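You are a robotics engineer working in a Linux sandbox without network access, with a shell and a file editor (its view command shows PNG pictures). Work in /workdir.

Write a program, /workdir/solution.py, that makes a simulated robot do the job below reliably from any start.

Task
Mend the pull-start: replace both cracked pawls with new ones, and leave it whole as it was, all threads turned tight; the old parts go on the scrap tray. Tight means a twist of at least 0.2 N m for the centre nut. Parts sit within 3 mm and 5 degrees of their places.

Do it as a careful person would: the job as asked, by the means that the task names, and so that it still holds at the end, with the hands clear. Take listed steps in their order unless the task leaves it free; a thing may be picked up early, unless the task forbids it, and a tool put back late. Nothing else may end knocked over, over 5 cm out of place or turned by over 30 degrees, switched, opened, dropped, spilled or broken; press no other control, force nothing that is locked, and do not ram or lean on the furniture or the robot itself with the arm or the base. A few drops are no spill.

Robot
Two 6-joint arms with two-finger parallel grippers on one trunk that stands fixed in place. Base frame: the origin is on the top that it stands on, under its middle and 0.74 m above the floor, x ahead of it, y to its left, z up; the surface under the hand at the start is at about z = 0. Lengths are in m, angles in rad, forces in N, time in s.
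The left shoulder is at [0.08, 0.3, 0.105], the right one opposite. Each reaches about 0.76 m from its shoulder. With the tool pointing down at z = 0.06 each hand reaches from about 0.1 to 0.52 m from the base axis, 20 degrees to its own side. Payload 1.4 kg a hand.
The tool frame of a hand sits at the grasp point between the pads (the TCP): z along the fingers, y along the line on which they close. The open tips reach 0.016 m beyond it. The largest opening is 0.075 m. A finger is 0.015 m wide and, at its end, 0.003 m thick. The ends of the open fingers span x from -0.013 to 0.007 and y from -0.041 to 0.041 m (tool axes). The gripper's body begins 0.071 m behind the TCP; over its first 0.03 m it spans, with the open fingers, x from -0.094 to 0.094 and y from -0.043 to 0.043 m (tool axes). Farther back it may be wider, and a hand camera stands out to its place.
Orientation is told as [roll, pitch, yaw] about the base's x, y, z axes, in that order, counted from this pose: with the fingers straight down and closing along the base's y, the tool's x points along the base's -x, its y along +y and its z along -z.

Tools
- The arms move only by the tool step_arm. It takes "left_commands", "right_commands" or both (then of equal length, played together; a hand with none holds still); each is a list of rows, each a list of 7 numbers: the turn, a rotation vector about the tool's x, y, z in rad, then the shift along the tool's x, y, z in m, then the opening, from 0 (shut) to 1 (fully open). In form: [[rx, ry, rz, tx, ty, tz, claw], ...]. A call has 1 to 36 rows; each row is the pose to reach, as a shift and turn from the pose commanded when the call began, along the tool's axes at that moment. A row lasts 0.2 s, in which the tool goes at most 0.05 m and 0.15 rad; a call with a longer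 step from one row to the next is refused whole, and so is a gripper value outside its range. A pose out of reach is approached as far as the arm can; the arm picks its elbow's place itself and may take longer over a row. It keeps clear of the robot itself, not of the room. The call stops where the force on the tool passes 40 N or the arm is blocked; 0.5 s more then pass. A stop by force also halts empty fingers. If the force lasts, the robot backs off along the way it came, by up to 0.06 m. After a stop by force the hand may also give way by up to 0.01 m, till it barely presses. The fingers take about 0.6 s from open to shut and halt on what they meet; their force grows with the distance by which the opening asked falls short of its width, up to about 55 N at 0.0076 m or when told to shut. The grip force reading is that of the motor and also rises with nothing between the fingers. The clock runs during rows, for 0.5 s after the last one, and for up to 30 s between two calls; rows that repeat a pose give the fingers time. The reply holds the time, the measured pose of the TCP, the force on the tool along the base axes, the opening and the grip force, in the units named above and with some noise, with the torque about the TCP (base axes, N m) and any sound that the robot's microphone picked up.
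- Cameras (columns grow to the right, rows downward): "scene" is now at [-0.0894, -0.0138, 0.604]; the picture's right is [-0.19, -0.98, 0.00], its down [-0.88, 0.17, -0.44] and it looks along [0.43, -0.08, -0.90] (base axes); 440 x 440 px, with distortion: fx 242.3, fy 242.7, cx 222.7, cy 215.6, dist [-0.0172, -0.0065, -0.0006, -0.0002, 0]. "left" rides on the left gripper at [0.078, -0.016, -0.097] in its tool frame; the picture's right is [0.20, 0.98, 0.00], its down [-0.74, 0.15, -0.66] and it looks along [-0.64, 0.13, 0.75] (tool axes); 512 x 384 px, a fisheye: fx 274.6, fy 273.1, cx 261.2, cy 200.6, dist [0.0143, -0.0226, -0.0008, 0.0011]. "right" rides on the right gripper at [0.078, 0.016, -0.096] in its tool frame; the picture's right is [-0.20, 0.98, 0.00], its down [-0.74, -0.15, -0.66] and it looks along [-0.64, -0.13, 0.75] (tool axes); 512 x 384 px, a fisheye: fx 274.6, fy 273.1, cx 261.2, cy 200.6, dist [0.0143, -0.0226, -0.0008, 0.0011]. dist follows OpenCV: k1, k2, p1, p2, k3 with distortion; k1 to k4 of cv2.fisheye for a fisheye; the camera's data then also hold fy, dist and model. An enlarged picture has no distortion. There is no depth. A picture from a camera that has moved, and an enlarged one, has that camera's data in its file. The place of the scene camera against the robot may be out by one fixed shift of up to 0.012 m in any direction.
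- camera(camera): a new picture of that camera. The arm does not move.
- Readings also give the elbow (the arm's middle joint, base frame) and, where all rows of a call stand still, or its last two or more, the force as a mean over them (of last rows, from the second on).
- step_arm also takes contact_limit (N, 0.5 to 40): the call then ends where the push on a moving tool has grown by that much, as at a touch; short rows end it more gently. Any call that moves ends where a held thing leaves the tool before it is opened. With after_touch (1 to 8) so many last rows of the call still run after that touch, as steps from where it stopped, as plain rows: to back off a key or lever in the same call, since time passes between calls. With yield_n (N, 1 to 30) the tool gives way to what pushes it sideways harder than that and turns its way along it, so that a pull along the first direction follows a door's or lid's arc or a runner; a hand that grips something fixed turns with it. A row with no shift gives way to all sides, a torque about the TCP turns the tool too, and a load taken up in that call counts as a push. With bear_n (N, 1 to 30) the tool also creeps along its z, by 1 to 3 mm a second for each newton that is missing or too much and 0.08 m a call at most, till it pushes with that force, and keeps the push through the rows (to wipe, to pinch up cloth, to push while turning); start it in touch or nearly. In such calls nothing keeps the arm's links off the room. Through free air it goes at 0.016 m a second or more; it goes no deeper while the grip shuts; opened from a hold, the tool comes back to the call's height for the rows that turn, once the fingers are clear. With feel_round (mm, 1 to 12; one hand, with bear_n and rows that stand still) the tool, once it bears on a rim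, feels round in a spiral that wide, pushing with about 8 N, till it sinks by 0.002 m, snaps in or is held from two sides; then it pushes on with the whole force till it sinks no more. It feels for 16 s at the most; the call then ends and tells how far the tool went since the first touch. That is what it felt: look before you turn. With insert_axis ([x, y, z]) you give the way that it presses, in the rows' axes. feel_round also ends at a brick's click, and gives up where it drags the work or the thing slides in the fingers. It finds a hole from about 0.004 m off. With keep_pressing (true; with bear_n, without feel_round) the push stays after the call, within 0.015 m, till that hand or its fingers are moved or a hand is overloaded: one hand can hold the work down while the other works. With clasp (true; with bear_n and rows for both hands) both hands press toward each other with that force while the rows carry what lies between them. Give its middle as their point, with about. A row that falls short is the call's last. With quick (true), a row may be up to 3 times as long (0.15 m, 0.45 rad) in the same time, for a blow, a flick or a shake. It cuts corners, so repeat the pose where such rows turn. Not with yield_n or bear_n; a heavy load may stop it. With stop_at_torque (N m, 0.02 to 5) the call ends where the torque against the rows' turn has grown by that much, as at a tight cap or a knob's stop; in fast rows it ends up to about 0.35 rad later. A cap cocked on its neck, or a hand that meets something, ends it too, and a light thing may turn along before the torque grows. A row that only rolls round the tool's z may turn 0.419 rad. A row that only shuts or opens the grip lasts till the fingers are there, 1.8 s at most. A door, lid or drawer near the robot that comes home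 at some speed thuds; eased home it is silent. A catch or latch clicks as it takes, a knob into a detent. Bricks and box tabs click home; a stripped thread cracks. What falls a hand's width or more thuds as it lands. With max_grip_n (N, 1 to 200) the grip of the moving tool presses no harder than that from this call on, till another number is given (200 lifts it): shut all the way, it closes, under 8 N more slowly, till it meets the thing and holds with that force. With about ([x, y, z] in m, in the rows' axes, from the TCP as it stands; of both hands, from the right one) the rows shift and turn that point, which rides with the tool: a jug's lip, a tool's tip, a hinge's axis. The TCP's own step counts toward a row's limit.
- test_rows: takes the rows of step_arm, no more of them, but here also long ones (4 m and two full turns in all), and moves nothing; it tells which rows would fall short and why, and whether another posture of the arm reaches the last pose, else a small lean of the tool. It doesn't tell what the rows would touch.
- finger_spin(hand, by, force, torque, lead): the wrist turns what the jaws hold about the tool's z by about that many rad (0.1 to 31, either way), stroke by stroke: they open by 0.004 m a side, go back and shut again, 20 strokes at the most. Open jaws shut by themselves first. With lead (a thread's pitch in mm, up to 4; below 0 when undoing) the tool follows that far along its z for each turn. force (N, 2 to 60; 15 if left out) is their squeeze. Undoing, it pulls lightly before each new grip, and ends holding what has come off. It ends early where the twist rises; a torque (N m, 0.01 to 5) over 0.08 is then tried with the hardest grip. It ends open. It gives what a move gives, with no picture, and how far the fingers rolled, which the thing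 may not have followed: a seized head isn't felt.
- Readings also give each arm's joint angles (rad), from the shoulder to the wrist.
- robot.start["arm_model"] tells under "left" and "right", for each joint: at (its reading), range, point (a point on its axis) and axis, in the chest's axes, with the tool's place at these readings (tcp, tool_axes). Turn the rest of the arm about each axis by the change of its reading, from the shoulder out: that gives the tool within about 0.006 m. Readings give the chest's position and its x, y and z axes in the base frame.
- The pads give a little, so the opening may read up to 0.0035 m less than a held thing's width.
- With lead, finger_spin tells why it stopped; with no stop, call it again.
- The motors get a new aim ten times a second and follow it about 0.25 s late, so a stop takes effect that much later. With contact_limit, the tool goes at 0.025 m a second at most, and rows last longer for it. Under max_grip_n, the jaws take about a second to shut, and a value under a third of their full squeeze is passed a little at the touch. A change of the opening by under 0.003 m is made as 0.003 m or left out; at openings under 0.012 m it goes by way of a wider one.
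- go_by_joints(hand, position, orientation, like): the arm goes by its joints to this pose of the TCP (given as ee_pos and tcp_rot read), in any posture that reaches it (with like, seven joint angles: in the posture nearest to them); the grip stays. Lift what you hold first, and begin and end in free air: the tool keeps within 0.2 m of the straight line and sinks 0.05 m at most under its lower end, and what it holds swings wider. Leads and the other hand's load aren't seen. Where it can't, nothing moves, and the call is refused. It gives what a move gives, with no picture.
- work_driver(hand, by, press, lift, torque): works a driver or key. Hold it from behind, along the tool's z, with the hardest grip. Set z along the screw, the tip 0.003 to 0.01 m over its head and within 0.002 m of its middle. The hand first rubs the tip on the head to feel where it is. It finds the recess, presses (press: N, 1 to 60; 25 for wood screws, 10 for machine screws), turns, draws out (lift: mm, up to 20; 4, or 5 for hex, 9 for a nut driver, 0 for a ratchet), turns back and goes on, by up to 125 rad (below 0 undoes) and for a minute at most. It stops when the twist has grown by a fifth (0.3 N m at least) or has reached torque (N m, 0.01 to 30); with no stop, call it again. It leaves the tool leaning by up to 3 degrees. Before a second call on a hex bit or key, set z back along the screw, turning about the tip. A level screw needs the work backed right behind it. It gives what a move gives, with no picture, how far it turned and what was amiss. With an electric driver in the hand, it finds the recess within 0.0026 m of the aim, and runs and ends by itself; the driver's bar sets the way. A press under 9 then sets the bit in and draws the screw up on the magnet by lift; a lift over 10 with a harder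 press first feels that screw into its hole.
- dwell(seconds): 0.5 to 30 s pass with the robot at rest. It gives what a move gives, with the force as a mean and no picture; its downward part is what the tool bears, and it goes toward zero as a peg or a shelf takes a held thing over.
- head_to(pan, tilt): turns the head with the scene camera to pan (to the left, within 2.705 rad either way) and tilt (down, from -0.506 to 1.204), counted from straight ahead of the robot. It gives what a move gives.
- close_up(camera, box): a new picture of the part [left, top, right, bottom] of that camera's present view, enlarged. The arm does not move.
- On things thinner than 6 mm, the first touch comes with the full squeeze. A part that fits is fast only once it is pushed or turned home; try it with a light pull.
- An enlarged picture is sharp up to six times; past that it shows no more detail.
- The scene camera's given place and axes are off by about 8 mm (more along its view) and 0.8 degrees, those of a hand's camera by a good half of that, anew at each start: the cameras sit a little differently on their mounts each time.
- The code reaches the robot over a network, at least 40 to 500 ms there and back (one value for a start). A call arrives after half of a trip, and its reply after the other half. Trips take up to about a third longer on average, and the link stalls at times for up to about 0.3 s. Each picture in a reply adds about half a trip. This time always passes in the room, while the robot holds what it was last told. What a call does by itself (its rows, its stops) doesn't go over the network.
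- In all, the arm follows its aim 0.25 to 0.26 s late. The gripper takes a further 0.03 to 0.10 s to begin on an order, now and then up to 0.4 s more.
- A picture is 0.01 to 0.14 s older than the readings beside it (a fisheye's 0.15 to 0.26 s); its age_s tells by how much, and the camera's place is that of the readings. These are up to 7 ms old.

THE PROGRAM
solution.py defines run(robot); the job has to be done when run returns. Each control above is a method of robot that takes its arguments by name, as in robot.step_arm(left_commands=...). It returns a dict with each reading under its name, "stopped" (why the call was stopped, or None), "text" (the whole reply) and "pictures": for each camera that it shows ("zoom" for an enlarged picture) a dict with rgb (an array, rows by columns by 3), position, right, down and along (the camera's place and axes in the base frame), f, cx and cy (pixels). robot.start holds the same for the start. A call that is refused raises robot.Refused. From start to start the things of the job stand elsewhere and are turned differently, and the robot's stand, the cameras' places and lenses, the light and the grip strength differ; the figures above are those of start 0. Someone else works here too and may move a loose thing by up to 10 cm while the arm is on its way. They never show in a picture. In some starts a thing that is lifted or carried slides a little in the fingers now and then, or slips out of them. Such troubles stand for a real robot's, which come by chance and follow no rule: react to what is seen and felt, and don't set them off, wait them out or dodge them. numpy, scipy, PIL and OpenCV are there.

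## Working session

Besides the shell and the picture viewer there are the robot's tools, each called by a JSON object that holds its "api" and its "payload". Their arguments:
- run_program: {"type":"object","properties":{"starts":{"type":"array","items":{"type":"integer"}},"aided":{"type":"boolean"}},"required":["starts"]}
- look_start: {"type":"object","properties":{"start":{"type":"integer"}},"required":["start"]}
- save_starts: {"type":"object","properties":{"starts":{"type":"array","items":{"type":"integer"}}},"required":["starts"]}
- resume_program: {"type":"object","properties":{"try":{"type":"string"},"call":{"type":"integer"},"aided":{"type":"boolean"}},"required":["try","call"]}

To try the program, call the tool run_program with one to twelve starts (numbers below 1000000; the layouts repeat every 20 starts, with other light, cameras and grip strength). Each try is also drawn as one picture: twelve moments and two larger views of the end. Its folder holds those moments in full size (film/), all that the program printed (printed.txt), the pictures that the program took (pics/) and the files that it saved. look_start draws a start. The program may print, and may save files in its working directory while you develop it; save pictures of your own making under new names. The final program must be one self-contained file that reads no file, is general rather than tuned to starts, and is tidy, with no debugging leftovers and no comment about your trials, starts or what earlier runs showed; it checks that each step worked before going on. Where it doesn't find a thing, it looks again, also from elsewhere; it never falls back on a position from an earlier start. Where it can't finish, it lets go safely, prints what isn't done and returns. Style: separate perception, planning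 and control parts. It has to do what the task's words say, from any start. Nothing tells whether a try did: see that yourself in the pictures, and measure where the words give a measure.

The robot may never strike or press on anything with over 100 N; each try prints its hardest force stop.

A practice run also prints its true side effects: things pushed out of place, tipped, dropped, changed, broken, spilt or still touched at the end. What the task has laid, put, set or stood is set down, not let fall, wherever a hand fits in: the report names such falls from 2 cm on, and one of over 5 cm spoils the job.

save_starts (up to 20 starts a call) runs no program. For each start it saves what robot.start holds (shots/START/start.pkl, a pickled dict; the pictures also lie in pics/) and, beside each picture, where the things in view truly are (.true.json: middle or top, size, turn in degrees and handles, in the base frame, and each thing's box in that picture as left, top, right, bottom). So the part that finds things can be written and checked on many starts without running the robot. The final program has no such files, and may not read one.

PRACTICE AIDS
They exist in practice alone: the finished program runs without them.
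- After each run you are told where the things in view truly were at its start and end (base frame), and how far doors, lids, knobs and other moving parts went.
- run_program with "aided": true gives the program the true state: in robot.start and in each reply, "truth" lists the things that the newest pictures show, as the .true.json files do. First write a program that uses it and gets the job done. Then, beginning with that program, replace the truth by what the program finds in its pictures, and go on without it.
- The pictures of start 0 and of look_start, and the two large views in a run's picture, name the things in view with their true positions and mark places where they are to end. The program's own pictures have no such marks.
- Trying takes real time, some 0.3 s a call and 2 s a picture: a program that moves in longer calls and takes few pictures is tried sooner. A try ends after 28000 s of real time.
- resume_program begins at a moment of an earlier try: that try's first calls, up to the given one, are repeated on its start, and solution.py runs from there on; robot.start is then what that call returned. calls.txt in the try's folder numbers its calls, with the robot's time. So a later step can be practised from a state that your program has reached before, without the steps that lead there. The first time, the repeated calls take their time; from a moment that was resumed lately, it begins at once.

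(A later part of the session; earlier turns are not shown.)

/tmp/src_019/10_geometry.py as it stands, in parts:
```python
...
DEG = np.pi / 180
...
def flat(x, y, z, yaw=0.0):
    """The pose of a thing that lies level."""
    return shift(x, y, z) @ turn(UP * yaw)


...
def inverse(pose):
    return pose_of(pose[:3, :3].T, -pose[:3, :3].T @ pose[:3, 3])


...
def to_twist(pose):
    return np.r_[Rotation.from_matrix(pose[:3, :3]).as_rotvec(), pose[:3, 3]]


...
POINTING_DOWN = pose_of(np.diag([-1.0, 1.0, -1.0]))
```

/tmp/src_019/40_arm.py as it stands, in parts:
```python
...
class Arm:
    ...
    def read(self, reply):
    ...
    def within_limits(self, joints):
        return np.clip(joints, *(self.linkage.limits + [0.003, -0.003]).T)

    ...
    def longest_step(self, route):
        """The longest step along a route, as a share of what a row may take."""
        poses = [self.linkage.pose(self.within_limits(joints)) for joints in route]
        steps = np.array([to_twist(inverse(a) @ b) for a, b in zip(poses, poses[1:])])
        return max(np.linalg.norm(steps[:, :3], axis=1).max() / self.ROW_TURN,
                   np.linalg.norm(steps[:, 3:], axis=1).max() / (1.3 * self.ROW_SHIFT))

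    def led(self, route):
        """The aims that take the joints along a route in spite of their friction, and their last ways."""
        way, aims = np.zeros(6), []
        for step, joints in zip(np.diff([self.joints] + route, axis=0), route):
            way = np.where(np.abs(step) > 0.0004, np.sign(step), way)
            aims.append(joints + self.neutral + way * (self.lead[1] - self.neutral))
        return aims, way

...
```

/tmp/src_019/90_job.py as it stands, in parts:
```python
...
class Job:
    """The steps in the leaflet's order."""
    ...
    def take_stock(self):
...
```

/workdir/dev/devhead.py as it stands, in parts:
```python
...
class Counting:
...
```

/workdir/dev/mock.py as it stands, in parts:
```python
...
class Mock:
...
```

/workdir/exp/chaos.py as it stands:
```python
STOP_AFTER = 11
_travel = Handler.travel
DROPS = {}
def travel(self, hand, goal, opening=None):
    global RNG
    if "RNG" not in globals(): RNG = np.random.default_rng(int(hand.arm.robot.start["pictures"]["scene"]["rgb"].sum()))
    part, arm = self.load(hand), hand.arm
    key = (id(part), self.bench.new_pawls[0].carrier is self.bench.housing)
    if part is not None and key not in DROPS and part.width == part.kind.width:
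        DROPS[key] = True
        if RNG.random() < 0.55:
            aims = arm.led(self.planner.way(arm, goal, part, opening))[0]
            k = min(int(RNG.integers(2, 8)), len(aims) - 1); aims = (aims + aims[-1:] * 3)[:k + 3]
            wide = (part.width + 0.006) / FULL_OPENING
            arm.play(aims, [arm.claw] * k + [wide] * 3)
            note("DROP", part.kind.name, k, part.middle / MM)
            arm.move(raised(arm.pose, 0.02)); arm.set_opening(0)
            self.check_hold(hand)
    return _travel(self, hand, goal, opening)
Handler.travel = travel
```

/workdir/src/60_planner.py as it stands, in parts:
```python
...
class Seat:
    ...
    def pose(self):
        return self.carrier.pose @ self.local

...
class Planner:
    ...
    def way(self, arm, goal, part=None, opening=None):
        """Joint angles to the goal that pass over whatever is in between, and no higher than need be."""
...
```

{"api": "run_program", "payload": {"starts": [200,201,202,203,204,205,206,207,208,209,212,217], "aided": false}}

```text
start 200: the program ran to its end; ended at 694 s after 409 calls; force stops 0; side effects: none; picture: runs/019_start200/film.png
truly, at the start (base frame, m): white pawl middle [0.255, -0.03, 0.017], turned 138.0 degrees; white pawl middle [0.175, -0.058, 0.017], turned -99.0 degrees; pawl retainer middle [0.265, 0.1, 0.059], turned -90.0 degrees; centre nut middle [0.265, 0.1, 0.079], turned -90.0 degrees; cracked pawl middle [0.236, 0.086, 0.047], turned -105.0 degrees; cracked pawl middle [0.294, 0.114, 0.047], turned 75.0 degrees; scrap tray middle [0.405, -0.101, 0.024], turned -102.0 degrees; blue t-shirt middle [0.326, -0.417, 0.05], its own corners (two of the hem, then the upper outer ends) [[0.369, -0.318, 0.006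], [0.35, -0.35, 0.005], [0.286, -0.32, 0.034], [0.301, -0.32, 0.008]], the middle of its top edge [0.305, -0.475, 0.082], 12% lying open; washing basket middle [0.32, -0.42, 0.045], turned 0.0 degrees; pull-start job board middle [0.3, 0.1, 0.005], turned -90.0 degrees; pull-start middle [0.291, 0.1, 0.046], turned -90.0 degrees; pull-start leaflet middle [0.576, 0.096, 0.133], turned -89.0 degrees
truly, at the end (base frame, m): white pawl middle [0.24, 0.089, 0.047], turned -115.0 degrees; white pawl middle [0.302, 0.107, 0.047], turned 65.0 degrees; pawl retainer middle [0.271, 0.098, 0.059], turned -100.0 degrees; friction washer middle [0.271, 0.097, 0.068], turned -99.0 degrees; centre nut middle [0.271, 0.098, 0.079], turned -62.0 degrees; cracked pawl middle [0.41, -0.075, 0.021], turned -147.0 degrees; cracked pawl middle [0.399, -0.124, 0.021], turned -12.0 degrees; scrap tray middle [0.405, -0.101, 0.024], turned -102.0 degrees; blue t-shirt middle [0.326, -0.417, 0.05], its own corners (two of the hem, then the upper outer ends) [[0.369, -0.318, 0.006], [0.35, -0.35, 0.005], [0.286, -0.32, 0.034], [0.301, -0.32, 0.008]], the middle of its top edge [0.305, -0.475, 0.082], 12% lying open; washing basket middle [0.32, -0.42, 0.045], turned 0.0 degrees; pull-start middle [0.296, 0.093, 0.046], turned -99.0 degrees; pull-start job board middle [0.3, 0.1, 0.005], turned -90.0 degrees; pull-start leaflet middle [0.576, 0.096, 0.133], turned -89.0 degrees
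Both pawls are replaced and the nut is tight.

start 201: the program ran to its end; ended at 919 s after 467 calls; force stops 0; side effects: none; picture: runs/019_start201/film.png
truly, at the start (base frame, m): white pawl middle [0.191, -0.127, 0.017], turned 5.0 degrees; white pawl middle [0.272, -0.137, 0.017], turned -106.0 degrees; pawl retainer middle [0.265, 0.1, 0.059], turned -90.0 degrees; centre nut middle [0.265, 0.1, 0.079], turned -90.0 degrees; cracked pawl middle [0.236, 0.086, 0.047], turned -105.0 degrees; cracked pawl middle [0.294, 0.114, 0.047], turned 75.0 degrees; scrap tray middle [0.383, -0.112, 0.024], turned 178.0 degrees; blue t-shirt middle [0.326, -0.417, 0.05], its own corners (two of the hem, then the upper outer ends) [[0.369, -0.318, 0.006], [0.35, -0.35, 0.005], [0.286, -0.32, 0.034], [0.301, -0.32, 0.008]], the middle of its top edge [0.305, -0.475, 0.082], 12% lying open; washing basket middle [0.32, -0.42, 0.045], turned 0.0 degrees; pull-start job board middle [0.3, 0.1, 0.005], turned -90.0 degrees; pull-start middle [0.291, 0.1, 0.046], turned -90.0 degrees; pull-start leaflet middle [0.586, 0.114, 0.133], turned -91.0 degrees
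truly, at the end (base frame, m): white pawl middle [0.297, 0.112, 0.047], turned 70.0 degrees; white pawl middle [0.237, 0.091, 0.047], turned -111.0 degrees; pawl retainer middle [0.267, 0.102, 0.059], turned -61.0 degrees; friction washer middle [0.267, 0.102, 0.068], turned -96.0 degrees; centre nut middle [0.267, 0.101, 0.079], turned -61.0 degrees; cracked pawl middle [0.356, -0.112, 0.021], turned -137.0 degrees; cracked pawl middle [0.405, -0.114, 0.021], turned 133.0 degrees; scrap tray middle [0.383, -0.112, 0.024], turned 178.0 degrees; blue t-shirt middle [0.326, -0.417, 0.05], its own corners (two of the hem, then the upper outer ends) [[0.369, -0.318, 0.006], [0.35, -0.35, 0.005], [0.286, -0.32, 0.034], [0.301, -0.32, 0.008]], the middle of its top edge [0.305, -0.475, 0.082], 12% lying open; washing basket middle [0.32, -0.42, 0.045], turned 0.0 degrees; pull-start middle [0.293, 0.099, 0.046], turned -96.0 degrees; pull-start job board middle [0.3, 0.1, 0.005], turned -90.0 degrees; pull-start leaflet middle [0.586, 0.114, 0.133], turned -91.0 degrees
The retainer slipped out of the left hand.
Both pawls are replaced and the nut is tight.

start 202: the program ran to its end; ended at 642 s after 423 calls; force stops 0; side effects: none; picture: runs/019_start202/film.png
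truly, at the start (base frame, m): white pawl middle [0.16, -0.026, 0.017], turned -49.0 degrees; white pawl middle [0.166, -0.073, 0.017], turned 176.0 degrees; pawl retainer middle [0.265, 0.15, 0.059], turned -90.0 degrees; friction washer middle [0.265, 0.15, 0.068], turned -90.0 degrees; centre nut middle [0.265, 0.15, 0.079], turned -90.0 degrees; cracked pawl middle [0.236, 0.136, 0.047], turned -105.0 degrees; cracked pawl middle [0.294, 0.164, 0.047], turned 75.0 degrees; scrap tray middle [0.382, -0.046, 0.024], turned 45.0 degrees; blue t-shirt middle [0.326, -0.367, 0.05], its own corners (two of the hem, then the upper outer ends) [[0.369, -0.268, 0.006], [0.35, -0.3, 0.005], [0.286, -0.27, 0.035], [0.301, -0.27, 0.008]], the middle of its top edge [0.304, -0.426, 0.082], 12% lying open; washing basket middle [0.32, -0.37, 0.045], turned 0.0 degrees; pull-start job board middle [0.3, 0.15, 0.005], turned -90.0 degrees; pull-start middle [0.291, 0.15, 0.046], turned -90.0 degrees; pull-start leaflet middle [0.584, 0.147, 0.133], turned -92.0 degrees
truly, at the end (base frame, m): white pawl middle [0.295, 0.164, 0.047], turned 70.0 degrees; white pawl middle [0.235, 0.143, 0.047], turned -111.0 degrees; pawl retainer middle [0.265, 0.153, 0.059], turned -91.0 degrees; friction washer middle [0.265, 0.153, 0.068], turned -97.0 degrees; centre nut middle [0.265, 0.153, 0.079], turned 42.0 degrees; cracked pawl middle [0.399, -0.028, 0.021], turned -46.0 degrees; cracked pawl middle [0.364, -0.062, 0.021], turned -46.0 degrees; scrap tray middle [0.382, -0.046, 0.024], turned 45.0 degrees; blue t-shirt middle [0.326, -0.367, 0.05], its own corners (two of the hem, then the upper outer ends) [[0.369, -0.268, 0.006], [0.35, -0.3, 0.005], [0.286, -0.27, 0.034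], [0.301, -0.27, 0.008]], the middle of its top edge [0.304, -0.425, 0.082], 12% lying open; washing basket middle [0.32, -0.37, 0.045], turned 0.0 degrees; pull-start middle [0.291, 0.151, 0.046], turned -96.0 degrees; pull-start job board middle [0.3, 0.15, 0.005], turned -90.0 degrees; pull-start leaflet middle [0.584, 0.147, 0.133], turned -92.0 degrees
The nut slipped out of the left hand.
Both pawls are replaced and the nut is tight.

start 203: the program ran to its end; ended at 754 s after 428 calls; force stops 0; side effects: none; picture: runs/019_start203/film.png
truly, at the start (base frame, m): white pawl middle [0.308, -0.179, 0.017], turned -21.0 degrees; white pawl middle [0.211, -0.153, 0.017], turned 78.0 degrees; pawl retainer middle [0.315, 0.05, 0.059], turned -90.0 degrees; centre nut middle [0.315, 0.05, 0.079], turned -90.0 degrees; cracked pawl middle [0.286, 0.036, 0.047], turned -105.0 degrees; cracked pawl middle [0.344, 0.064, 0.047], turned 75.0 degrees; scrap tray middle [0.411, -0.147, 0.024], turned 95.0 degrees; blue t-shirt middle [0.376, -0.467, 0.05], its own corners (two of the hem, then the upper outer ends) [[0.419, -0.368, 0.006], [0.4, -0.4, 0.005], [0.336, -0.37, 0.034], [0.351, -0.37, 0.008]], the middle of its top edge [0.355, -0.525, 0.082], 12% lying open; washing basket middle [0.37, -0.47, 0.045], turned 0.0 degrees; pull-start middle [0.341, 0.05, 0.046], turned -90.0 degrees; pull-start job board middle [0.35, 0.05, 0.005], turned -90.0 degrees; pull-start leaflet middle [0.638, 0.019, 0.133], turned -90.0 degrees
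truly, at the end (base frame, m): white pawl middle [0.35, 0.06, 0.047], turned 66.0 degrees; white pawl middle [0.289, 0.041, 0.047], turned -113.0 degrees; pawl retainer middle [0.319, 0.051, 0.059], turned -97.0 degrees; friction washer middle [0.319, 0.05, 0.068], turned -98.0 degrees; centre nut middle [0.319, 0.051, 0.079], turned -55.0 degrees; cracked pawl middle [0.412, -0.172, 0.021], turned -175.0 degrees; cracked pawl middle [0.409, -0.122, 0.021], turned 96.0 degrees; scrap tray middle [0.411, -0.147, 0.024], turned 95.0 degrees; blue t-shirt middle [0.376, -0.467, 0.05], its own corners (two of the hem, then the upper outer ends) [[0.419, -0.368, 0.006], [0.4, -0.4, 0.005], [0.336, -0.37, 0.034], [0.351, -0.37, 0.008]], the middle of its top edge [0.355, -0.525, 0.082], 12% lying open; washing basket middle [0.37, -0.47, 0.045], turned 0.0 degrees; pull-start middle [0.345, 0.047, 0.046], turned -99.0 degrees; pull-start job board middle [0.35, 0.05, 0.005], turned -90.0 degrees; pull-start leaflet middle [0.638, 0.019, 0.133], turned -90.0 degrees
Both pawls are replaced and the nut is tight.

start 204: the program ran to its end; ended at 710 s after 410 calls; force stops 0; side effects: none; picture: runs/019_start204/film.png
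truly, at the start (base frame, m): white pawl middle [0.184, -0.156, 0.012], turned -42.0 degrees; white pawl middle [0.25, -0.149, 0.017], turned 24.0 degrees; pawl retainer middle [0.315, 0.05, 0.059], turned -90.0 degrees; friction washer middle [0.315, 0.05, 0.068], turned -90.0 degrees; centre nut middle [0.315, 0.05, 0.079], turned -90.0 degrees; cracked pawl middle [0.286, 0.036, 0.047], turned -105.0 degrees; cracked pawl middle [0.344, 0.064, 0.047], turned 75.0 degrees; scrap tray middle [0.425, -0.155, 0.024], turned -90.0 degrees; blue t-shirt middle [0.376, -0.467, 0.05], its own corners (two of the hem, then the upper outer ends) [[0.419, -0.368, 0.006], [0.4, -0.4, 0.005], [0.336, -0.37, 0.034], [0.351, -0.37, 0.008]], the middle of its top edge [0.355, -0.525, 0.082], 12% lying open; washing basket middle [0.37, -0.47, 0.045], turned 0.0 degrees; pull-start middle [0.341, 0.05, 0.046], turned -90.0 degrees; pull-start job board middle [0.35, 0.05, 0.005], turned -90.0 degrees; pull-start leaflet middle [0.628, 0.088, 0.133], turned -92.0 degrees
truly, at the end (base frame, m): white pawl middle [0.348, 0.061, 0.047], turned 69.0 degrees; white pawl middle [0.288, 0.039, 0.047], turned -111.0 degrees; pawl retainer middle [0.318, 0.05, 0.059], turned -97.0 degrees; friction washer middle [0.318, 0.049, 0.068], turned -88.0 degrees; centre nut middle [0.318, 0.05, 0.079], turned -53.0 degrees; cracked pawl middle [0.426, -0.179, 0.021], turned -180.0 degrees; cracked pawl middle [0.428, -0.129, 0.021], turned 45.0 degrees; scrap tray middle [0.425, -0.155, 0.024], turned -90.0 degrees; blue t-shirt middle [0.376, -0.467, 0.05], its own corners (two of the hem, then the upper outer ends) [[0.419, -0.368, 0.006], [0.4, -0.4, 0.005], [0.336, -0.37, 0.034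], [0.351, -0.37, 0.008]], the middle of its top edge [0.355, -0.525, 0.082], 12% lying open; washing basket middle [0.37, -0.47, 0.045], turned 0.0 degrees; pull-start middle [0.344, 0.047, 0.046], turned -96.0 degrees; pull-start job board middle [0.35, 0.05, 0.005], turned -90.0 degrees; pull-start leaflet middle [0.628, 0.088, 0.133], turned -92.0 degrees
Both pawls are replaced and the nut is tight.

start 205: the program ran to its end; ended at 640 s after 392 calls; force stops 0; side effects: none; picture: runs/019_start205/film.png
truly, at the start (base frame, m): white pawl middle [0.241, -0.171, 0.017], turned -127.0 degrees; white pawl middle [0.28, -0.134, 0.017], turned -90.0 degrees; pawl retainer middle [0.265, 0.05, 0.059], turned -90.0 degrees; centre nut middle [0.265, 0.05, 0.079], turned -90.0 degrees; cracked pawl middle [0.236, 0.036, 0.047], turned -105.0 degrees; cracked pawl middle [0.294, 0.064, 0.047], turned 75.0 degrees; scrap tray middle [0.375, -0.155, 0.024], turned -90.0 degrees; blue t-shirt middle [0.326, -0.467, 0.05], its own corners (two of the hem, then the upper outer ends) [[0.369, -0.368, 0.006], [0.35, -0.4, 0.005], [0.286, -0.37, 0.034], [0.301, -0.37, 0.008]], the middle of its top edge [0.305, -0.525, 0.082], 12% lying open; washing basket middle [0.32, -0.47, 0.045], turned 0.0 degrees; pull-start job board middle [0.3, 0.05, 0.005], turned -90.0 degrees; pull-start middle [0.291, 0.05, 0.046], turned -90.0 degrees; pull-start leaflet middle [0.58, 0.049, 0.133], turned -91.0 degrees
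truly, at the end (base frame, m): white pawl middle [0.304, 0.058, 0.047], turned 66.0 degrees; white pawl middle [0.243, 0.04, 0.047], turned -114.0 degrees; pawl retainer middle [0.273, 0.049, 0.059], turned -100.0 degrees; friction washer middle [0.273, 0.049, 0.068], turned -108.0 degrees; centre nut middle [0.273, 0.049, 0.079], turned -43.0 degrees; cracked pawl middle [0.374, -0.128, 0.021], turned -135.0 degrees; cracked pawl middle [0.373, -0.179, 0.021], turned 0.0 degrees; scrap tray middle [0.375, -0.155, 0.024], turned -90.0 degrees; blue t-shirt middle [0.326, -0.467, 0.05], its own corners (two of the hem, then the upper outer ends) [[0.369, -0.368, 0.006], [0.35, -0.4, 0.005], [0.286, -0.37, 0.034], [0.301, -0.37, 0.008]], the middle of its top edge [0.305, -0.525, 0.082], 12% lying open; washing basket middle [0.32, -0.47, 0.045], turned 0.0 degrees; pull-start middle [0.299, 0.045, 0.046], turned -99.0 degrees; pull-start job board middle [0.3, 0.05, 0.005], turned -90.0 degrees; pull-start leaflet middle [0.58, 0.049, 0.133], turned -91.0 degrees
Both pawls are replaced and the nut is tight.

start 206: the program ran to its end; ended at 920 s after 464 calls; force stops 0; side effects: none; picture: runs/019_start206/film.png
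truly, at the start (base frame, m): white pawl middle [0.149, -0.035, 0.017], turned 131.0 degrees; white pawl middle [0.305, -0.105, 0.017], turned 125.0 degrees; pawl retainer middle [0.265, 0.1, 0.059], turned -90.0 degrees; friction washer middle [0.265, 0.1, 0.068], turned -90.0 degrees; centre nut middle [0.265, 0.1, 0.079], turned -90.0 degrees; cracked pawl middle [0.236, 0.086, 0.047], turned -105.0 degrees; cracked pawl middle [0.294, 0.114, 0.047], turned 75.0 degrees; scrap tray middle [0.394, -0.098, 0.024], turned -80.0 degrees; blue t-shirt middle [0.326, -0.417, 0.05], its own corners (two of the hem, then the upper outer ends) [[0.369, -0.318, 0.006], [0.35, -0.35, 0.005], [0.286, -0.32, 0.034], [0.301, -0.32, 0.008]], the middle of its top edge [0.305, -0.475, 0.082], 12% lying open; washing basket middle [0.32, -0.42, 0.045], turned 0.0 degrees; pull-start job board middle [0.3, 0.1, 0.005], turned -90.0 degrees; pull-start middle [0.291, 0.1, 0.046], turned -90.0 degrees; pull-start leaflet middle [0.573, 0.065, 0.133], turned -89.0 degrees
truly, at the end (base frame, m): white pawl middle [0.302, 0.105, 0.047], turned 65.0 degrees; white pawl middle [0.241, 0.087, 0.047], turned -115.0 degrees; pawl retainer middle [0.271, 0.096, 0.059], turned -93.0 degrees; friction washer middle [0.272, 0.096, 0.068], turned -93.0 degrees; centre nut middle [0.271, 0.096, 0.079], turned -59.0 degrees; cracked pawl middle [0.399, -0.122, 0.021], turned -171.0 degrees; cracked pawl middle [0.391, -0.071, 0.021], turned 145.0 degrees; scrap tray middle [0.394, -0.098, 0.024], turned -80.0 degrees; blue t-shirt middle [0.326, -0.417, 0.05], its own corners (two of the hem, then the upper outer ends) [[0.369, -0.318, 0.006], [0.35, -0.35, 0.005], [0.286, -0.32, 0.034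], [0.301, -0.32, 0.008]], the middle of its top edge [0.305, -0.475, 0.082], 12% lying open; washing basket middle [0.32, -0.42, 0.045], turned 0.0 degrees; pull-start middle [0.297, 0.092, 0.046], turned -100.0 degrees; pull-start job board middle [0.3, 0.1, 0.005], turned -90.0 degrees; pull-start leaflet middle [0.573, 0.065, 0.133], turned -89.0 degrees
Both pawls are replaced and the nut is tight.

start 207: the program ran to its end; ended at 804 s after 384 calls; force stops 0; side effects: none; picture: runs/019_start207/film.png
truly, at the start (base frame, m): white pawl middle [0.132, -0.112, 0.012], turned 172.0 degrees; white pawl middle [0.179, -0.073, 0.017], turned 10.0 degrees; pawl retainer middle [0.265, 0.1, 0.059], turned -90.0 degrees; friction washer middle [0.265, 0.1, 0.068], turned -90.0 degrees; centre nut middle [0.265, 0.1, 0.079], turned -90.0 degrees; cracked pawl middle [0.236, 0.086, 0.047], turned -105.0 degrees; cracked pawl middle [0.294, 0.114, 0.047], turned 75.0 degrees; scrap tray middle [0.356, -0.103, 0.024], turned -66.0 degrees; blue t-shirt middle [0.326, -0.417, 0.05], its own corners (two of the hem, then the upper outer ends) [[0.369, -0.318, 0.006], [0.35, -0.35, 0.005], [0.286, -0.32, 0.034], [0.301, -0.32, 0.008]], the middle of its top edge [0.305, -0.475, 0.082], 12% lying open; washing basket middle [0.32, -0.42, 0.045], turned 0.0 degrees; pull-start job board middle [0.3, 0.1, 0.005], turned -90.0 degrees; pull-start middle [0.291, 0.1, 0.046], turned -90.0 degrees; pull-start leaflet middle [0.578, 0.094, 0.133], turned -93.0 degrees
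truly, at the end (base frame, m): white pawl middle [0.3, 0.107, 0.047], turned 66.0 degrees; white pawl middle [0.24, 0.089, 0.047], turned -115.0 degrees; pawl retainer middle [0.27, 0.098, 0.059], turned -99.0 degrees; friction washer middle [0.27, 0.098, 0.068], turned -100.0 degrees; centre nut middle [0.27, 0.098, 0.079], turned -65.0 degrees; cracked pawl middle [0.345, -0.08, 0.021], turned -66.0 degrees; cracked pawl middle [0.365, -0.124, 0.021], turned 114.0 degrees; scrap tray middle [0.356, -0.103, 0.024], turned -66.0 degrees; blue t-shirt middle [0.326, -0.417, 0.05], its own corners (two of the hem, then the upper outer ends) [[0.369, -0.318, 0.006], [0.35, -0.35, 0.005], [0.286, -0.32, 0.034], [0.301, -0.32, 0.008]], the middle of its top edge [0.305, -0.475, 0.082], 12% lying open; washing basket middle [0.32, -0.42, 0.045], turned 0.0 degrees; pull-start middle [0.296, 0.094, 0.046], turned -99.0 degrees; pull-start job board middle [0.3, 0.1, 0.005], turned -90.0 degrees; pull-start leaflet middle [0.578, 0.094, 0.133], turned -93.0 degrees
Both pawls are replaced and the nut is tight.

start 208: the program ran to its end; ended at 10 s after 31 calls; force stops 0; side effects: none; picture: runs/019_start208/film.png
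truly, at the start (base frame, m): white pawl middle [0.148, -0.127, 0.017], turned -46.0 degrees; white pawl middle [0.238, -0.058, 0.017], turned 12.0 degrees; pawl retainer middle [0.265, 0.1, 0.059], turned -90.0 degrees; centre nut middle [0.265, 0.1, 0.079], turned -90.0 degrees; cracked pawl middle [0.236, 0.086, 0.047], turned -105.0 degrees; cracked pawl middle [0.294, 0.114, 0.047], turned 75.0 degrees; scrap tray middle [0.363, -0.094, 0.024], turned 142.0 degrees; blue t-shirt middle [0.326, -0.417, 0.05], its own corners (two of the hem, then the upper outer ends) [[0.369, -0.318, 0.006], [0.35, -0.35, 0.005], [0.286, -0.32, 0.034], [0.301, -0.32, 0.008]], the middle of its top edge [0.305, -0.475, 0.082], 12% lying open; washing basket middle [0.32, -0.42, 0.045], turned 0.0 degrees; pull-start job board middle [0.3, 0.1, 0.005], turned -90.0 degrees; pull-start middle [0.291, 0.1, 0.046], turned -90.0 degrees; pull-start leaflet middle [0.577, 0.066, 0.133], turned -90.0 degrees
truly, at the end (base frame, m): white pawl middle [0.148, -0.127, 0.017], turned -46.0 degrees; white pawl middle [0.238, -0.058, 0.017], turned 12.0 degrees; pawl retainer middle [0.265, 0.1, 0.059], turned -90.0 degrees; centre nut middle [0.265, 0.1, 0.079], turned -90.0 degrees; cracked pawl middle [0.236, 0.086, 0.047], turned -105.0 degrees; cracked pawl middle [0.294, 0.114, 0.047], turned 75.0 degrees; scrap tray middle [0.363, -0.094, 0.024], turned 142.0 degrees; blue t-shirt middle [0.326, -0.417, 0.05], its own corners (two of the hem, then the upper outer ends) [[0.369, -0.318, 0.006], [0.35, -0.35, 0.005], [0.286, -0.32, 0.034], [0.301, -0.32, 0.008]], the middle of its top edge [0.305, -0.475, 0.082], 12% lying open; washing basket middle [0.32, -0.42, 0.045], turned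 0.0 degrees; pull-start middle [0.291, 0.1, 0.046], turned -90.0 degrees; pull-start job board middle [0.3, 0.1, 0.005], turned -90.0 degrees; pull-start leaflet middle [0.577, 0.066, 0.133], turned -90.0 degrees
Could not undo the centre nut: after several tries, a move of the left arm was refused.
Not done: undo the centre nut; set the nut aside; take the washer off; take the retainer off; scrap the first cracked pawl; scrap the second cracked pawl; fit the first new pawl; fit the second new pawl; fit the retainer; fit the washer; start the nut; run the nut down; tighten the nut.

start 209: the program ran to its end; ended at 863 s after 469 calls; force stops 0; side effects: none; picture: runs/019_start209/film.png
truly, at the start (base frame, m): white pawl middle [0.299, -0.076, 0.017], turned -77.0 degrees; white pawl middle [0.184, -0.105, 0.013], turned -2.0 degrees; pawl retainer middle [0.315, 0.1, 0.059], turned -90.0 degrees; friction washer middle [0.315, 0.1, 0.068], turned -90.0 degrees; centre nut middle [0.315, 0.1, 0.079], turned -90.0 degrees; cracked pawl middle [0.286, 0.086, 0.047], turned -105.0 degrees; cracked pawl middle [0.344, 0.114, 0.047], turned 75.0 degrees; scrap tray middle [0.461, -0.087, 0.024], turned -95.0 degrees; blue t-shirt middle [0.376, -0.417, 0.05], its own corners (two of the hem, then the upper outer ends) [[0.419, -0.318, 0.006], [0.4, -0.35, 0.005], [0.336, -0.32, 0.034], [0.351, -0.32, 0.008]], the middle of its top edge [0.355, -0.475, 0.082], 12% lying open; washing basket middle [0.37, -0.42, 0.045], turned 0.0 degrees; pull-start middle [0.341, 0.1, 0.046], turned -90.0 degrees; pull-start job board middle [0.35, 0.1, 0.005], turned -90.0 degrees; pull-start leaflet middle [0.63, 0.1, 0.133], turned -90.0 degrees
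truly, at the end (base frame, m): white pawl middle [0.347, 0.11, 0.047], turned 68.0 degrees; white pawl middle [0.287, 0.09, 0.047], turned -112.0 degrees; pawl retainer middle [0.317, 0.1, 0.059], turned -97.0 degrees; friction washer middle [0.317, 0.1, 0.068], turned -98.0 degrees; centre nut middle [0.317, 0.1, 0.079], turned 170.0 degrees; cracked pawl middle [0.461, -0.061, 0.021], turned -140.0 degrees; cracked pawl middle [0.459, -0.112, 0.021], turned 130.0 degrees; scrap tray middle [0.461, -0.087, 0.024], turned -95.0 degrees; blue t-shirt middle [0.376, -0.417, 0.05], its own corners (two of the hem, then the upper outer ends) [[0.419, -0.318, 0.006], [0.4, -0.35, 0.005], [0.336, -0.32, 0.034], [0.351, -0.32, 0.008]], the middle of its top edge [0.355, -0.475, 0.082], 12% lying open; washing basket middle [0.37, -0.42, 0.045], turned 0.0 degrees; pull-start middle [0.343, 0.097, 0.046], turned -97.0 degrees; pull-start job board middle [0.35, 0.1, 0.005], turned -90.0 degrees; pull-start leaflet middle [0.63, 0.1, 0.133], turned -90.0 degrees
Both pawls are replaced and the nut is tight.

start 212: the program ran to its end; ended at 721 s after 439 calls; force stops 0; side effects: none; picture: runs/019_start212/film.png
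truly, at the start (base frame, m): white pawl middle [0.221, -0.083, 0.017], turned 48.0 degrees; white pawl middle [0.325, -0.046, 0.017], turned 97.0 degrees; pawl retainer middle [0.315, 0.15, 0.059], turned -90.0 degrees; friction washer middle [0.315, 0.15, 0.068], turned -90.0 degrees; centre nut middle [0.315, 0.15, 0.079], turned -90.0 degrees; cracked pawl middle [0.286, 0.136, 0.047], turned -105.0 degrees; cracked pawl middle [0.344, 0.164, 0.047], turned 75.0 degrees; scrap tray middle [0.425, -0.055, 0.024], turned -90.0 degrees; blue t-shirt middle [0.376, -0.367, 0.049], its own corners (two of the hem, then the upper outer ends) [[0.419, -0.268, 0.006], [0.4, -0.3, 0.005], [0.336, -0.27, 0.035], [0.351, -0.27, 0.008]], the middle of its top edge [0.354, -0.426, 0.082], 12% lying open; washing basket middle [0.37, -0.37, 0.045], turned 0.0 degrees; pull-start middle [0.341, 0.15, 0.046], turned -90.0 degrees; pull-start job board middle [0.35, 0.15, 0.005], turned -90.0 degrees; pull-start leaflet middle [0.633, 0.134, 0.133], turned -92.0 degrees
truly, at the end (base frame, m): white pawl middle [0.349, 0.159, 0.047], turned 65.0 degrees; white pawl middle [0.288, 0.142, 0.047], turned -115.0 degrees; pawl retainer middle [0.318, 0.151, 0.059], turned -100.0 degrees; friction washer middle [0.319, 0.151, 0.068], turned -99.0 degrees; centre nut middle [0.318, 0.15, 0.079], turned 155.0 degrees; cracked pawl middle [0.422, -0.03, 0.021], turned -135.0 degrees; cracked pawl middle [0.422, -0.078, 0.021], turned -134.0 degrees; scrap tray middle [0.425, -0.055, 0.024], turned -90.0 degrees; blue t-shirt middle [0.376, -0.367, 0.05], its own corners (two of the hem, then the upper outer ends) [[0.419, -0.268, 0.006], [0.4, -0.3, 0.005], [0.337, -0.27, 0.034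], [0.351, -0.27, 0.008]], the middle of its top edge [0.354, -0.426, 0.082], 12% lying open; washing basket middle [0.37, -0.37, 0.045], turned 0.0 degrees; pull-start middle [0.344, 0.146, 0.046], turned -99.0 degrees; pull-start job board middle [0.35, 0.15, 0.005], turned -90.0 degrees; pull-start leaflet middle [0.633, 0.134, 0.133], turned -92.0 degrees
Both pawls are replaced and the nut is tight.

start 217: the program ran to its end; ended at 679 s after 405 calls; force stops 0; side effects: none; picture: runs/019_start217/film.png
truly, at the start (base frame, m): white pawl middle [0.117, -0.009, 0.006], turned 71.0 degrees; white pawl middle [0.212, -0.189, 0.017], turned 65.0 degrees; pawl retainer middle [0.315, 0.05, 0.059], turned -90.0 degrees; centre nut middle [0.315, 0.05, 0.079], turned -90.0 degrees; cracked pawl middle [0.286, 0.036, 0.047], turned -105.0 degrees; cracked pawl middle [0.344, 0.064, 0.047], turned 75.0 degrees; scrap tray middle [0.439, -0.14, 0.024], turned -37.0 degrees; blue t-shirt middle [0.376, -0.467, 0.05], its own corners (two of the hem, then the upper outer ends) [[0.419, -0.368, 0.006], [0.4, -0.4, 0.005], [0.336, -0.37, 0.034], [0.351, -0.37, 0.008]], the middle of its top edge [0.355, -0.525, 0.082], 12% lying open; washing basket middle [0.37, -0.47, 0.045], turned 0.0 degrees; pull-start middle [0.341, 0.05, 0.046], turned -90.0 degrees; pull-start job board middle [0.35, 0.05, 0.005], turned -90.0 degrees; pull-start leaflet middle [0.634, 0.05, 0.133], turned -91.0 degrees
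truly, at the end (base frame, m): white pawl middle [0.288, 0.04, 0.047], turned -113.0 degrees; white pawl middle [0.349, 0.059, 0.047], turned 67.0 degrees; pawl retainer middle [0.319, 0.049, 0.059], turned -97.0 degrees; friction washer middle [0.319, 0.049, 0.068], turned -96.0 degrees; centre nut middle [0.319, 0.049, 0.079], turned -57.0 degrees; cracked pawl middle [0.461, -0.155, 0.021], turned -173.0 degrees; cracked pawl middle [0.421, -0.128, 0.021], turned -83.0 degrees; scrap tray middle [0.439, -0.14, 0.024], turned -37.0 degrees; blue t-shirt middle [0.376, -0.467, 0.05], its own corners (two of the hem, then the upper outer ends) [[0.419, -0.368, 0.006], [0.4, -0.4, 0.005], [0.336, -0.37, 0.034], [0.351, -0.37, 0.008]], the middle of its top edge [0.355, -0.525, 0.082], 12% lying open; washing basket middle [0.37, -0.47, 0.045], turned 0.0 degrees; pull-start middle [0.345, 0.046, 0.046], turned -98.0 degrees; pull-start job board middle [0.35, 0.05, 0.005], turned -90.0 degrees; pull-start leaflet middle [0.634, 0.05, 0.133], turned -91.0 degrees
Both pawls are replaced and the nut is tight.
```

```bash
cd /workdir; head -16 runs/019_start208/calls.txt | cut -c1-250; tail -3 runs/019_start208/calls.txt
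```

```text
1 2.6 s step_arm
2 5.2 s step_arm
3 5.2 s camera
4 5.3 s close_up
5 5.5 s camera
6 5.8 s close_up
7 5.9 s camera
8 6.0 s close_up
9 6.3 s close_up
10 6.4 s close_up
11 10.2 s step_arm
9 6.3 s close_up
10 6.4 s close_up
11 10.2 s step_arm
```

{"api": "save_starts", "payload": {"starts": [208]}}

```text
shots/208: start.pkl, pics/000_scene.true.json, pics/000_right.true.json, pics/000_left.true.json
```

```bash
cd /workdir; cat > /tmp/dbg.py <<'E'
import sys; sys.argv=['x','chaosno']
src=open('/workdir/dev/mock.py').read().split("if sys.argv[1]=='chaos':")[0]
exec(src)
M=Mock(208); R=Counting(M); job=Job(R); job.take_stock()
hand=job.handler.hands[0]; arm=hand.arm
x,y=job.bench.housing.pose[:2,3]
rng=np.random.default_rng(0)
worst=[]
for k in range(150):
    dx,dy=rng.normal(size=2)*0.008
    arm.joints=M.q['left']+rng.normal(size=6)*0.01; arm.aim=M.q['left']; arm.lead=np.outer([-1, 1], [0.006, 0.007, 0.007, 0.007, 0.005, 0.008])
    goal=flat(x-0.025+dx,y+0.16+dy,0.125,-15*DEG)@POINTING_DOWN
    route=job.handler.planner.way(arm,goal,None,0.045)
    aims,_=arm.led(route)
    worst.append((round(arm.longest_step([arm.aim]+aims),2),len(route),round(dx,4),round(dy,4)))
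print(sorted(worst)[-8:], arm.pose[:3,3])
E
python3 /tmp/dbg.py
```

```text
[(np.float64(1.38), 6, np.float64(0.0099), np.float64(0.0029)), (np.float64(1.39), 6, np.float64(-0.0093), np.float64(-0.0109)), (np.float64(1.39), 6, np.float64(0.0027), np.float64(0.0111)), (np.float64(1.41), 6, np.float64(-0.0194), np.float64(-0.0096)), (np.float64(1.44), 6, np.float64(-0.0023), np.float64(0.0024)), (np.float64(1.45), 6, np.float64(-0.0044), np.float64(-0.0011)), (np.float64(1.5), 6, np.float64(0.006), np.float64(0.0085)), (np.float64(1.5), 6, np.float64(0.011), np.float64(-0.0145))] [0.31 0.3  0.21]
```

```bash
cd /workdir; cat >> /tmp/dbg.py <<'E'
print(np.percentile([w[0] for w in worst],[10,50,75,90]))
rng=np.random.default_rng(0); n=0
for k in range(150):
    dx,dy=rng.normal(size=2)*0.008
    arm.joints=M.q['left']+rng.normal(size=6)*0.01; arm.aim=M.q['left']
    goal=flat(x-0.025+dx,y+0.16+dy,0.125,-15*DEG)@POINTING_DOWN
    route=job.handler.planner.way(arm,goal,None,0.045)
    aims,_=arm.led(route)
    if arm.longest_step([arm.aim]+aims)>1.38 and n<3:
        n+=1
        P=[arm.linkage.pose(arm.within_limits(j)) for j in [arm.aim]+aims]
        S=np.array([to_twist(inverse(a)@b) for a,b in zip(P,P[1:])])
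        print(np.linalg.norm(S[:,:3],axis=1).round(3),np.linalg.norm(S[:,3:],axis=1).round(3)*1000, (arm.joints-arm.aim).round(3))
E
python3 /tmp/dbg.py; grep -l REFUSED runs/*/notes.txt
```

```text
[(np.float64(1.38), 6, np.float64(0.0099), np.float64(0.0029)), (np.float64(1.39), 6, np.float64(-0.0093), np.float64(-0.0109)), (np.float64(1.39), 6, np.float64(0.0027), np.float64(0.0111)), (np.float64(1.41), 6, np.float64(-0.0194), np.float64(-0.0096)), (np.float64(1.44), 6, np.float64(-0.0023), np.float64(0.0024)), (np.float64(1.45), 6, np.float64(-0.0044), np.float64(-0.0011)), (np.float64(1.5), 6, np.float64(0.006), np.float64(0.0085)), (np.float64(1.5), 6, np.float64(0.011), np.float64(-0.0145))] [0.31 0.3  0.21]
[0.91 1.05 1.28 1.34]
[0.17 0.11 0.11 0.11 0.11 0.  ] [33. 24. 23. 24. 23.  0.] [-0.01  0.01  0.01  0.01  0.01 -0.04]
[0.18 0.11 0.11 0.11 0.11 0.  ] [36. 21. 21. 21. 21.  0.] [ 0.01  0.02  0.01  0.01 -0.01  0.  ]
[0.17 0.11 0.11 0.11 0.11 0.  ] [39. 22. 22. 22. 23.  0.] [ 0.01 -0.01  0.02  0.02 -0.02 -0.  ]
```

```bash
cd /workdir; echo "STOP_AFTER = 1" > exp/stop1.py; python3 dev/build.py exp/stop1.py
```

```text
2419 lines
```

{"api": "run_program", "payload": {"starts": [208], "aided": true}}

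```text
start 208: the program ran to its end; ended at 147 s after 99 calls; force stops 0; side effects: none; picture: runs/021_start208/film.png
truly, at the start (base frame, m): white pawl middle [0.148, -0.127, 0.017], turned -46.0 degrees; white pawl middle [0.238, -0.058, 0.017], turned 12.0 degrees; pawl retainer middle [0.265, 0.1, 0.059], turned -90.0 degrees; centre nut middle [0.265, 0.1, 0.079], turned -90.0 degrees; cracked pawl middle [0.236, 0.086, 0.047], turned -105.0 degrees; cracked pawl middle [0.294, 0.114, 0.047], turned 75.0 degrees; scrap tray middle [0.363, -0.094, 0.024], turned 142.0 degrees; blue t-shirt middle [0.326, -0.417, 0.05], its own corners (two of the hem, then the upper outer ends) [[0.369, -0.318, 0.006], [0.35, -0.35, 0.005], [0.286, -0.32, 0.034], [0.301, -0.32, 0.008]], the middle of its top edge [0.305, -0.475, 0.082], 12% lying open; washing basket middle [0.32, -0.42, 0.045], turned 0.0 degrees; pull-start job board middle [0.3, 0.1, 0.005], turned -90.0 degrees; pull-start middle [0.291, 0.1, 0.046], turned -90.0 degrees; pull-start leaflet middle [0.577, 0.066, 0.133], turned -90.0 degrees
truly, at the end (base frame, m): white pawl middle [0.148, -0.127, 0.017], turned -46.0 degrees; white pawl middle [0.238, -0.058, 0.017], turned 12.0 degrees; pawl retainer middle [0.265, 0.1, 0.059], turned -90.0 degrees; friction washer middle [0.265, 0.1, 0.068], turned -90.0 degrees; centre nut middle [0.317, 0.203, 0.018], turned -179.0 degrees; cracked pawl middle [0.236, 0.086, 0.047], turned -105.0 degrees; cracked pawl middle [0.293, 0.114, 0.047], turned 75.0 degrees; scrap tray middle [0.363, -0.094, 0.024], turned 142.0 degrees; blue t-shirt middle [0.326, -0.417, 0.05], its own corners (two of the hem, then the upper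 outer ends) [[0.369, -0.318, 0.006], [0.35, -0.35, 0.005], [0.286, -0.32, 0.034], [0.301, -0.32, 0.008]], the middle of its top edge [0.305, -0.475, 0.082], 12% lying open; washing basket middle [0.32, -0.42, 0.045], turned 0.0 degrees; pull-start middle [0.291, 0.1, 0.046], turned -90.0 degrees; pull-start job board middle [0.3, 0.1, 0.005], turned -90.0 degrees; pull-start leaflet middle [0.577, 0.066, 0.133], turned -90.0 degrees
Both pawls are replaced and the nut is tight.
```

```bash
cd /workdir; grep REFUSED runs/020_start208/notes.txt | uniq -c | head
```

```text
grep: runs/020_start208/notes.txt: No such file or directory
```

```bash
cd /workdir; grep -c . runs/021_start208/notes.txt; grep REFUSED runs/021_start208/notes.txt | head -5; grep -n "def play" -A75 src/40_arm.py
```

```text
77
191:    def play(self, aims, claws=None, **options):
192-        """Sends joint aims, a row each."""
193-        claws = [self.claw] * len(aims) if claws is None else claws
194-        for first in range(0, len(aims), self.ROWS):
195-            back = inverse(self.linkage.pose(self.aim))
196-            part = [self.within_limits(aim) for aim in aims[first:first + self.ROWS]]
197-            rows = [[float(value) for value in np.r_[to_twist(back @ self.linkage.pose(aim)), claw]]
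198-                    for aim, claw in zip(part, claws[first:])]
199-            before = self.joints  # DEV
200-            wall = time.time()  # DEV
201-            try:
202-                self.read(self.robot.step_arm(**{self.side + "_commands": rows}, **options))
203-            except self.robot.Refused as refusal:
204-                raise Hindered(f"a move of the {self.side} arm was refused") from refusal
205-            self.aim, self.claw = part[-1], rows[-1][6]
206-            record("play", wall=time.time() - wall, now=wall, side=self.side, before=before, aims=np.array(part), q=self.joints, F=self.force, M=self.moment, w=self.opening, lead=self.lead.copy(), t=self.reply["time_s"], stopped=self.reply["stopped"], text=self.reply["text"], pose=self.pose)  # DEV
207-            if self.reply["stopped"]:
208-                self.aim = self.joints
209-                return False
210-        return True
211-
212-    def within_reach(self, goal):
213-        """The goal, drawn a little toward the arm's foot if it is too far out, and its joint angles."""
214-        inward = unit((self.foot - goal)[:3, 3] * [1, 1, 0])
215-        for pull in np.arange(0, 0.06, 0.004):
216-            nearer = shift(*pull * inward) @ goal
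217-            joints = self.solve(nearer)
218-            if joints is not None and self.linkage.margin(joints) > -0.2:
219-                if pull: note("   drawn in", pull)  # DEV
220-                return nearer, joints
221-        raise Hindered(f"the {self.side} arm cannot reach a place")
222-
223-    def route(self, goal, pace=1.0, since=None):
224-        """Joint angles, a row apart, along the straight way to the goal."""
225-        since = self.joints if since is None else since
226-        start, (goal, end) = self.calibration.pose(since), self.within_reach(goal)
227-        length = np.linalg.norm(goal[:3, 3] - start[:3, 3])
228-        rows = int(max(length / self.ROW_SHIFT / pace, 1))
229-        while True:
230-            route = [since]
231-            for share in np.arange(1, rows + 1) / rows:
232-                near = since + share * (end - since)
233-                pose = self.calibration.pose(near)
234-                pose[:3, 3] = start[:3, 3] + share * (goal[:3, 3] - start[:3, 3])
235-                joints = self.solve(pose, near)
236-                route.append(near if joints is None else joints)
237-            excess = self.longest_step(route)
238-            if excess <= 1 or rows > 3 * self.ROWS:
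239-                return route[1:]
240-            rows = int(rows * excess) + 1
241-
242-    def longest_step(self, route):
243-        """The longest step along a route, as a share of what a row may take."""
244-        poses = [self.linkage.pose(self.within_limits(joints)) for joints in route]
245-        steps = np.array([to_twist(inverse(a) @ b) for a, b in zip(poses, poses[1:])])
246-        return max(np.linalg.norm(steps[:, :3], axis=1).max() / self.ROW_TURN,
247-                   np.linalg.norm(steps[:, 3:], axis=1).max() / (1.3 * self.ROW_SHIFT))
248-
249-    def led(self, route):
250-        """The aims that take the joints along a route in spite of their friction, and their last ways."""
251-        way, aims = np.zeros(6), []
252-        for step, joints in zip(np.diff([self.joints] + route, axis=0), route):
253-            way = np.where(np.abs(step) > 0.0004, np.sign(step), way)
254-            aims.append(joints + self.neutral + way * (self.lead[1] - self.neutral))
255-        return aims, way
256-
257-    def pressing(self, force):
258-        """By how much the joints have to be led for the tool to press straight down with this force."""
259-        return -force * self.linkage.jacobian(self.joints)[5] / self.STIFFNESS
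260-
261-    def follow(self, route, opening=None, free=True):
262-        """Runs through the joint angles and comes to rest on the last, with the motors slack."""
263-        aims, way = self.led(route)
264-        aims += [aims[-1]] * 2 + [route[-1] + self.neutral]
265-        done = self.play(aims, None if opening is None else [opening / FULL_OPENING] * len(aims))
266-        short = self.within_limits(route[-1]) - self.joints
```

```bash
cd /workdir; cat /tmp/dbg.py; cat dev/ed.py; wc -l src/*
```

```text
import sys; sys.argv=['x','chaosno']
src=open('/workdir/dev/mock.py').read().split("if sys.argv[1]=='chaos':")[0]
exec(src)
M=Mock(208); R=Counting(M); job=Job(R); job.take_stock()
hand=job.handler.hands[0]; arm=hand.arm
x,y=job.bench.housing.pose[:2,3]
rng=np.random.default_rng(0)
worst=[]
for k in range(150):
    dx,dy=rng.normal(size=2)*0.008
    arm.joints=M.q['left']+rng.normal(size=6)*0.01; arm.aim=M.q['left']; arm.lead=np.outer([-1, 1], [0.006, 0.007, 0.007, 0.007, 0.005, 0.008])
    goal=flat(x-0.025+dx,y+0.16+dy,0.125,-15*DEG)@POINTING_DOWN
    route=job.handler.planner.way(arm,goal,None,0.045)
    aims,_=arm.led(route)
    worst.append((round(arm.longest_step([arm.aim]+aims),2),len(route),round(dx,4),round(dy,4)))
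print(sorted(worst)[-8:], arm.pose[:3,3])
print(np.percentile([w[0] for w in worst],[10,50,75,90]))
rng=np.random.default_rng(0); n=0
for k in range(150):
    dx,dy=rng.normal(size=2)*0.008
    arm.joints=M.q['left']+rng.normal(size=6)*0.01; arm.aim=M.q['left']
    goal=flat(x-0.025+dx,y+0.16+dy,0.125,-15*DEG)@POINTING_DOWN
    route=job.handler.planner.way(arm,goal,None,0.045)
    aims,_=arm.led(route)
    if arm.longest_step([arm.aim]+aims)>1.38 and n<3:
        n+=1
        P=[arm.linkage.pose(arm.within_limits(j)) for j in [arm.aim]+aims]
        S=np.array([to_twist(inverse(a)@b) for a,b in zip(P,P[1:])])
        print(np.linalg.norm(S[:,:3],axis=1).round(3),np.linalg.norm(S[:,3:],axis=1).round(3)*1000, (arm.joints-arm.aim).round(3))
def ed(name,*pairs):
    import glob
    p=glob.glob(f'/workdir/src/{name}*')[0]; s=open(p).read()
    for a,b in zip(pairs[::2],pairs[1::2]):
        assert s.count(a)==1,(p,s.count(a),a)
        s=s.replace(a,b)
    open(p,'w').write(s)
def between(name,start,end,new):
    import glob
    p=glob.glob(f'/workdir/src/{name}*')[0]; s=open(p).read()
    assert s.count(start)==1,(p,s.count(start),start)
    i=s.index(start); j=s.index(end,i+len(start)) if end else len(s)
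    open(p,'w').write(s[:i]+new+s[j:])
   132 src/10_geometry.py
   234 src/20_view.py
   318 src/25_outlines.py
   191 src/30_bench.py
   303 src/40_arm.py
   332 src/50_eyes.py
   236 src/60_planner.py
   307 src/70_handler.py
   194 src/80_nut.py
    96 src/90_job.py
  2343 total
```

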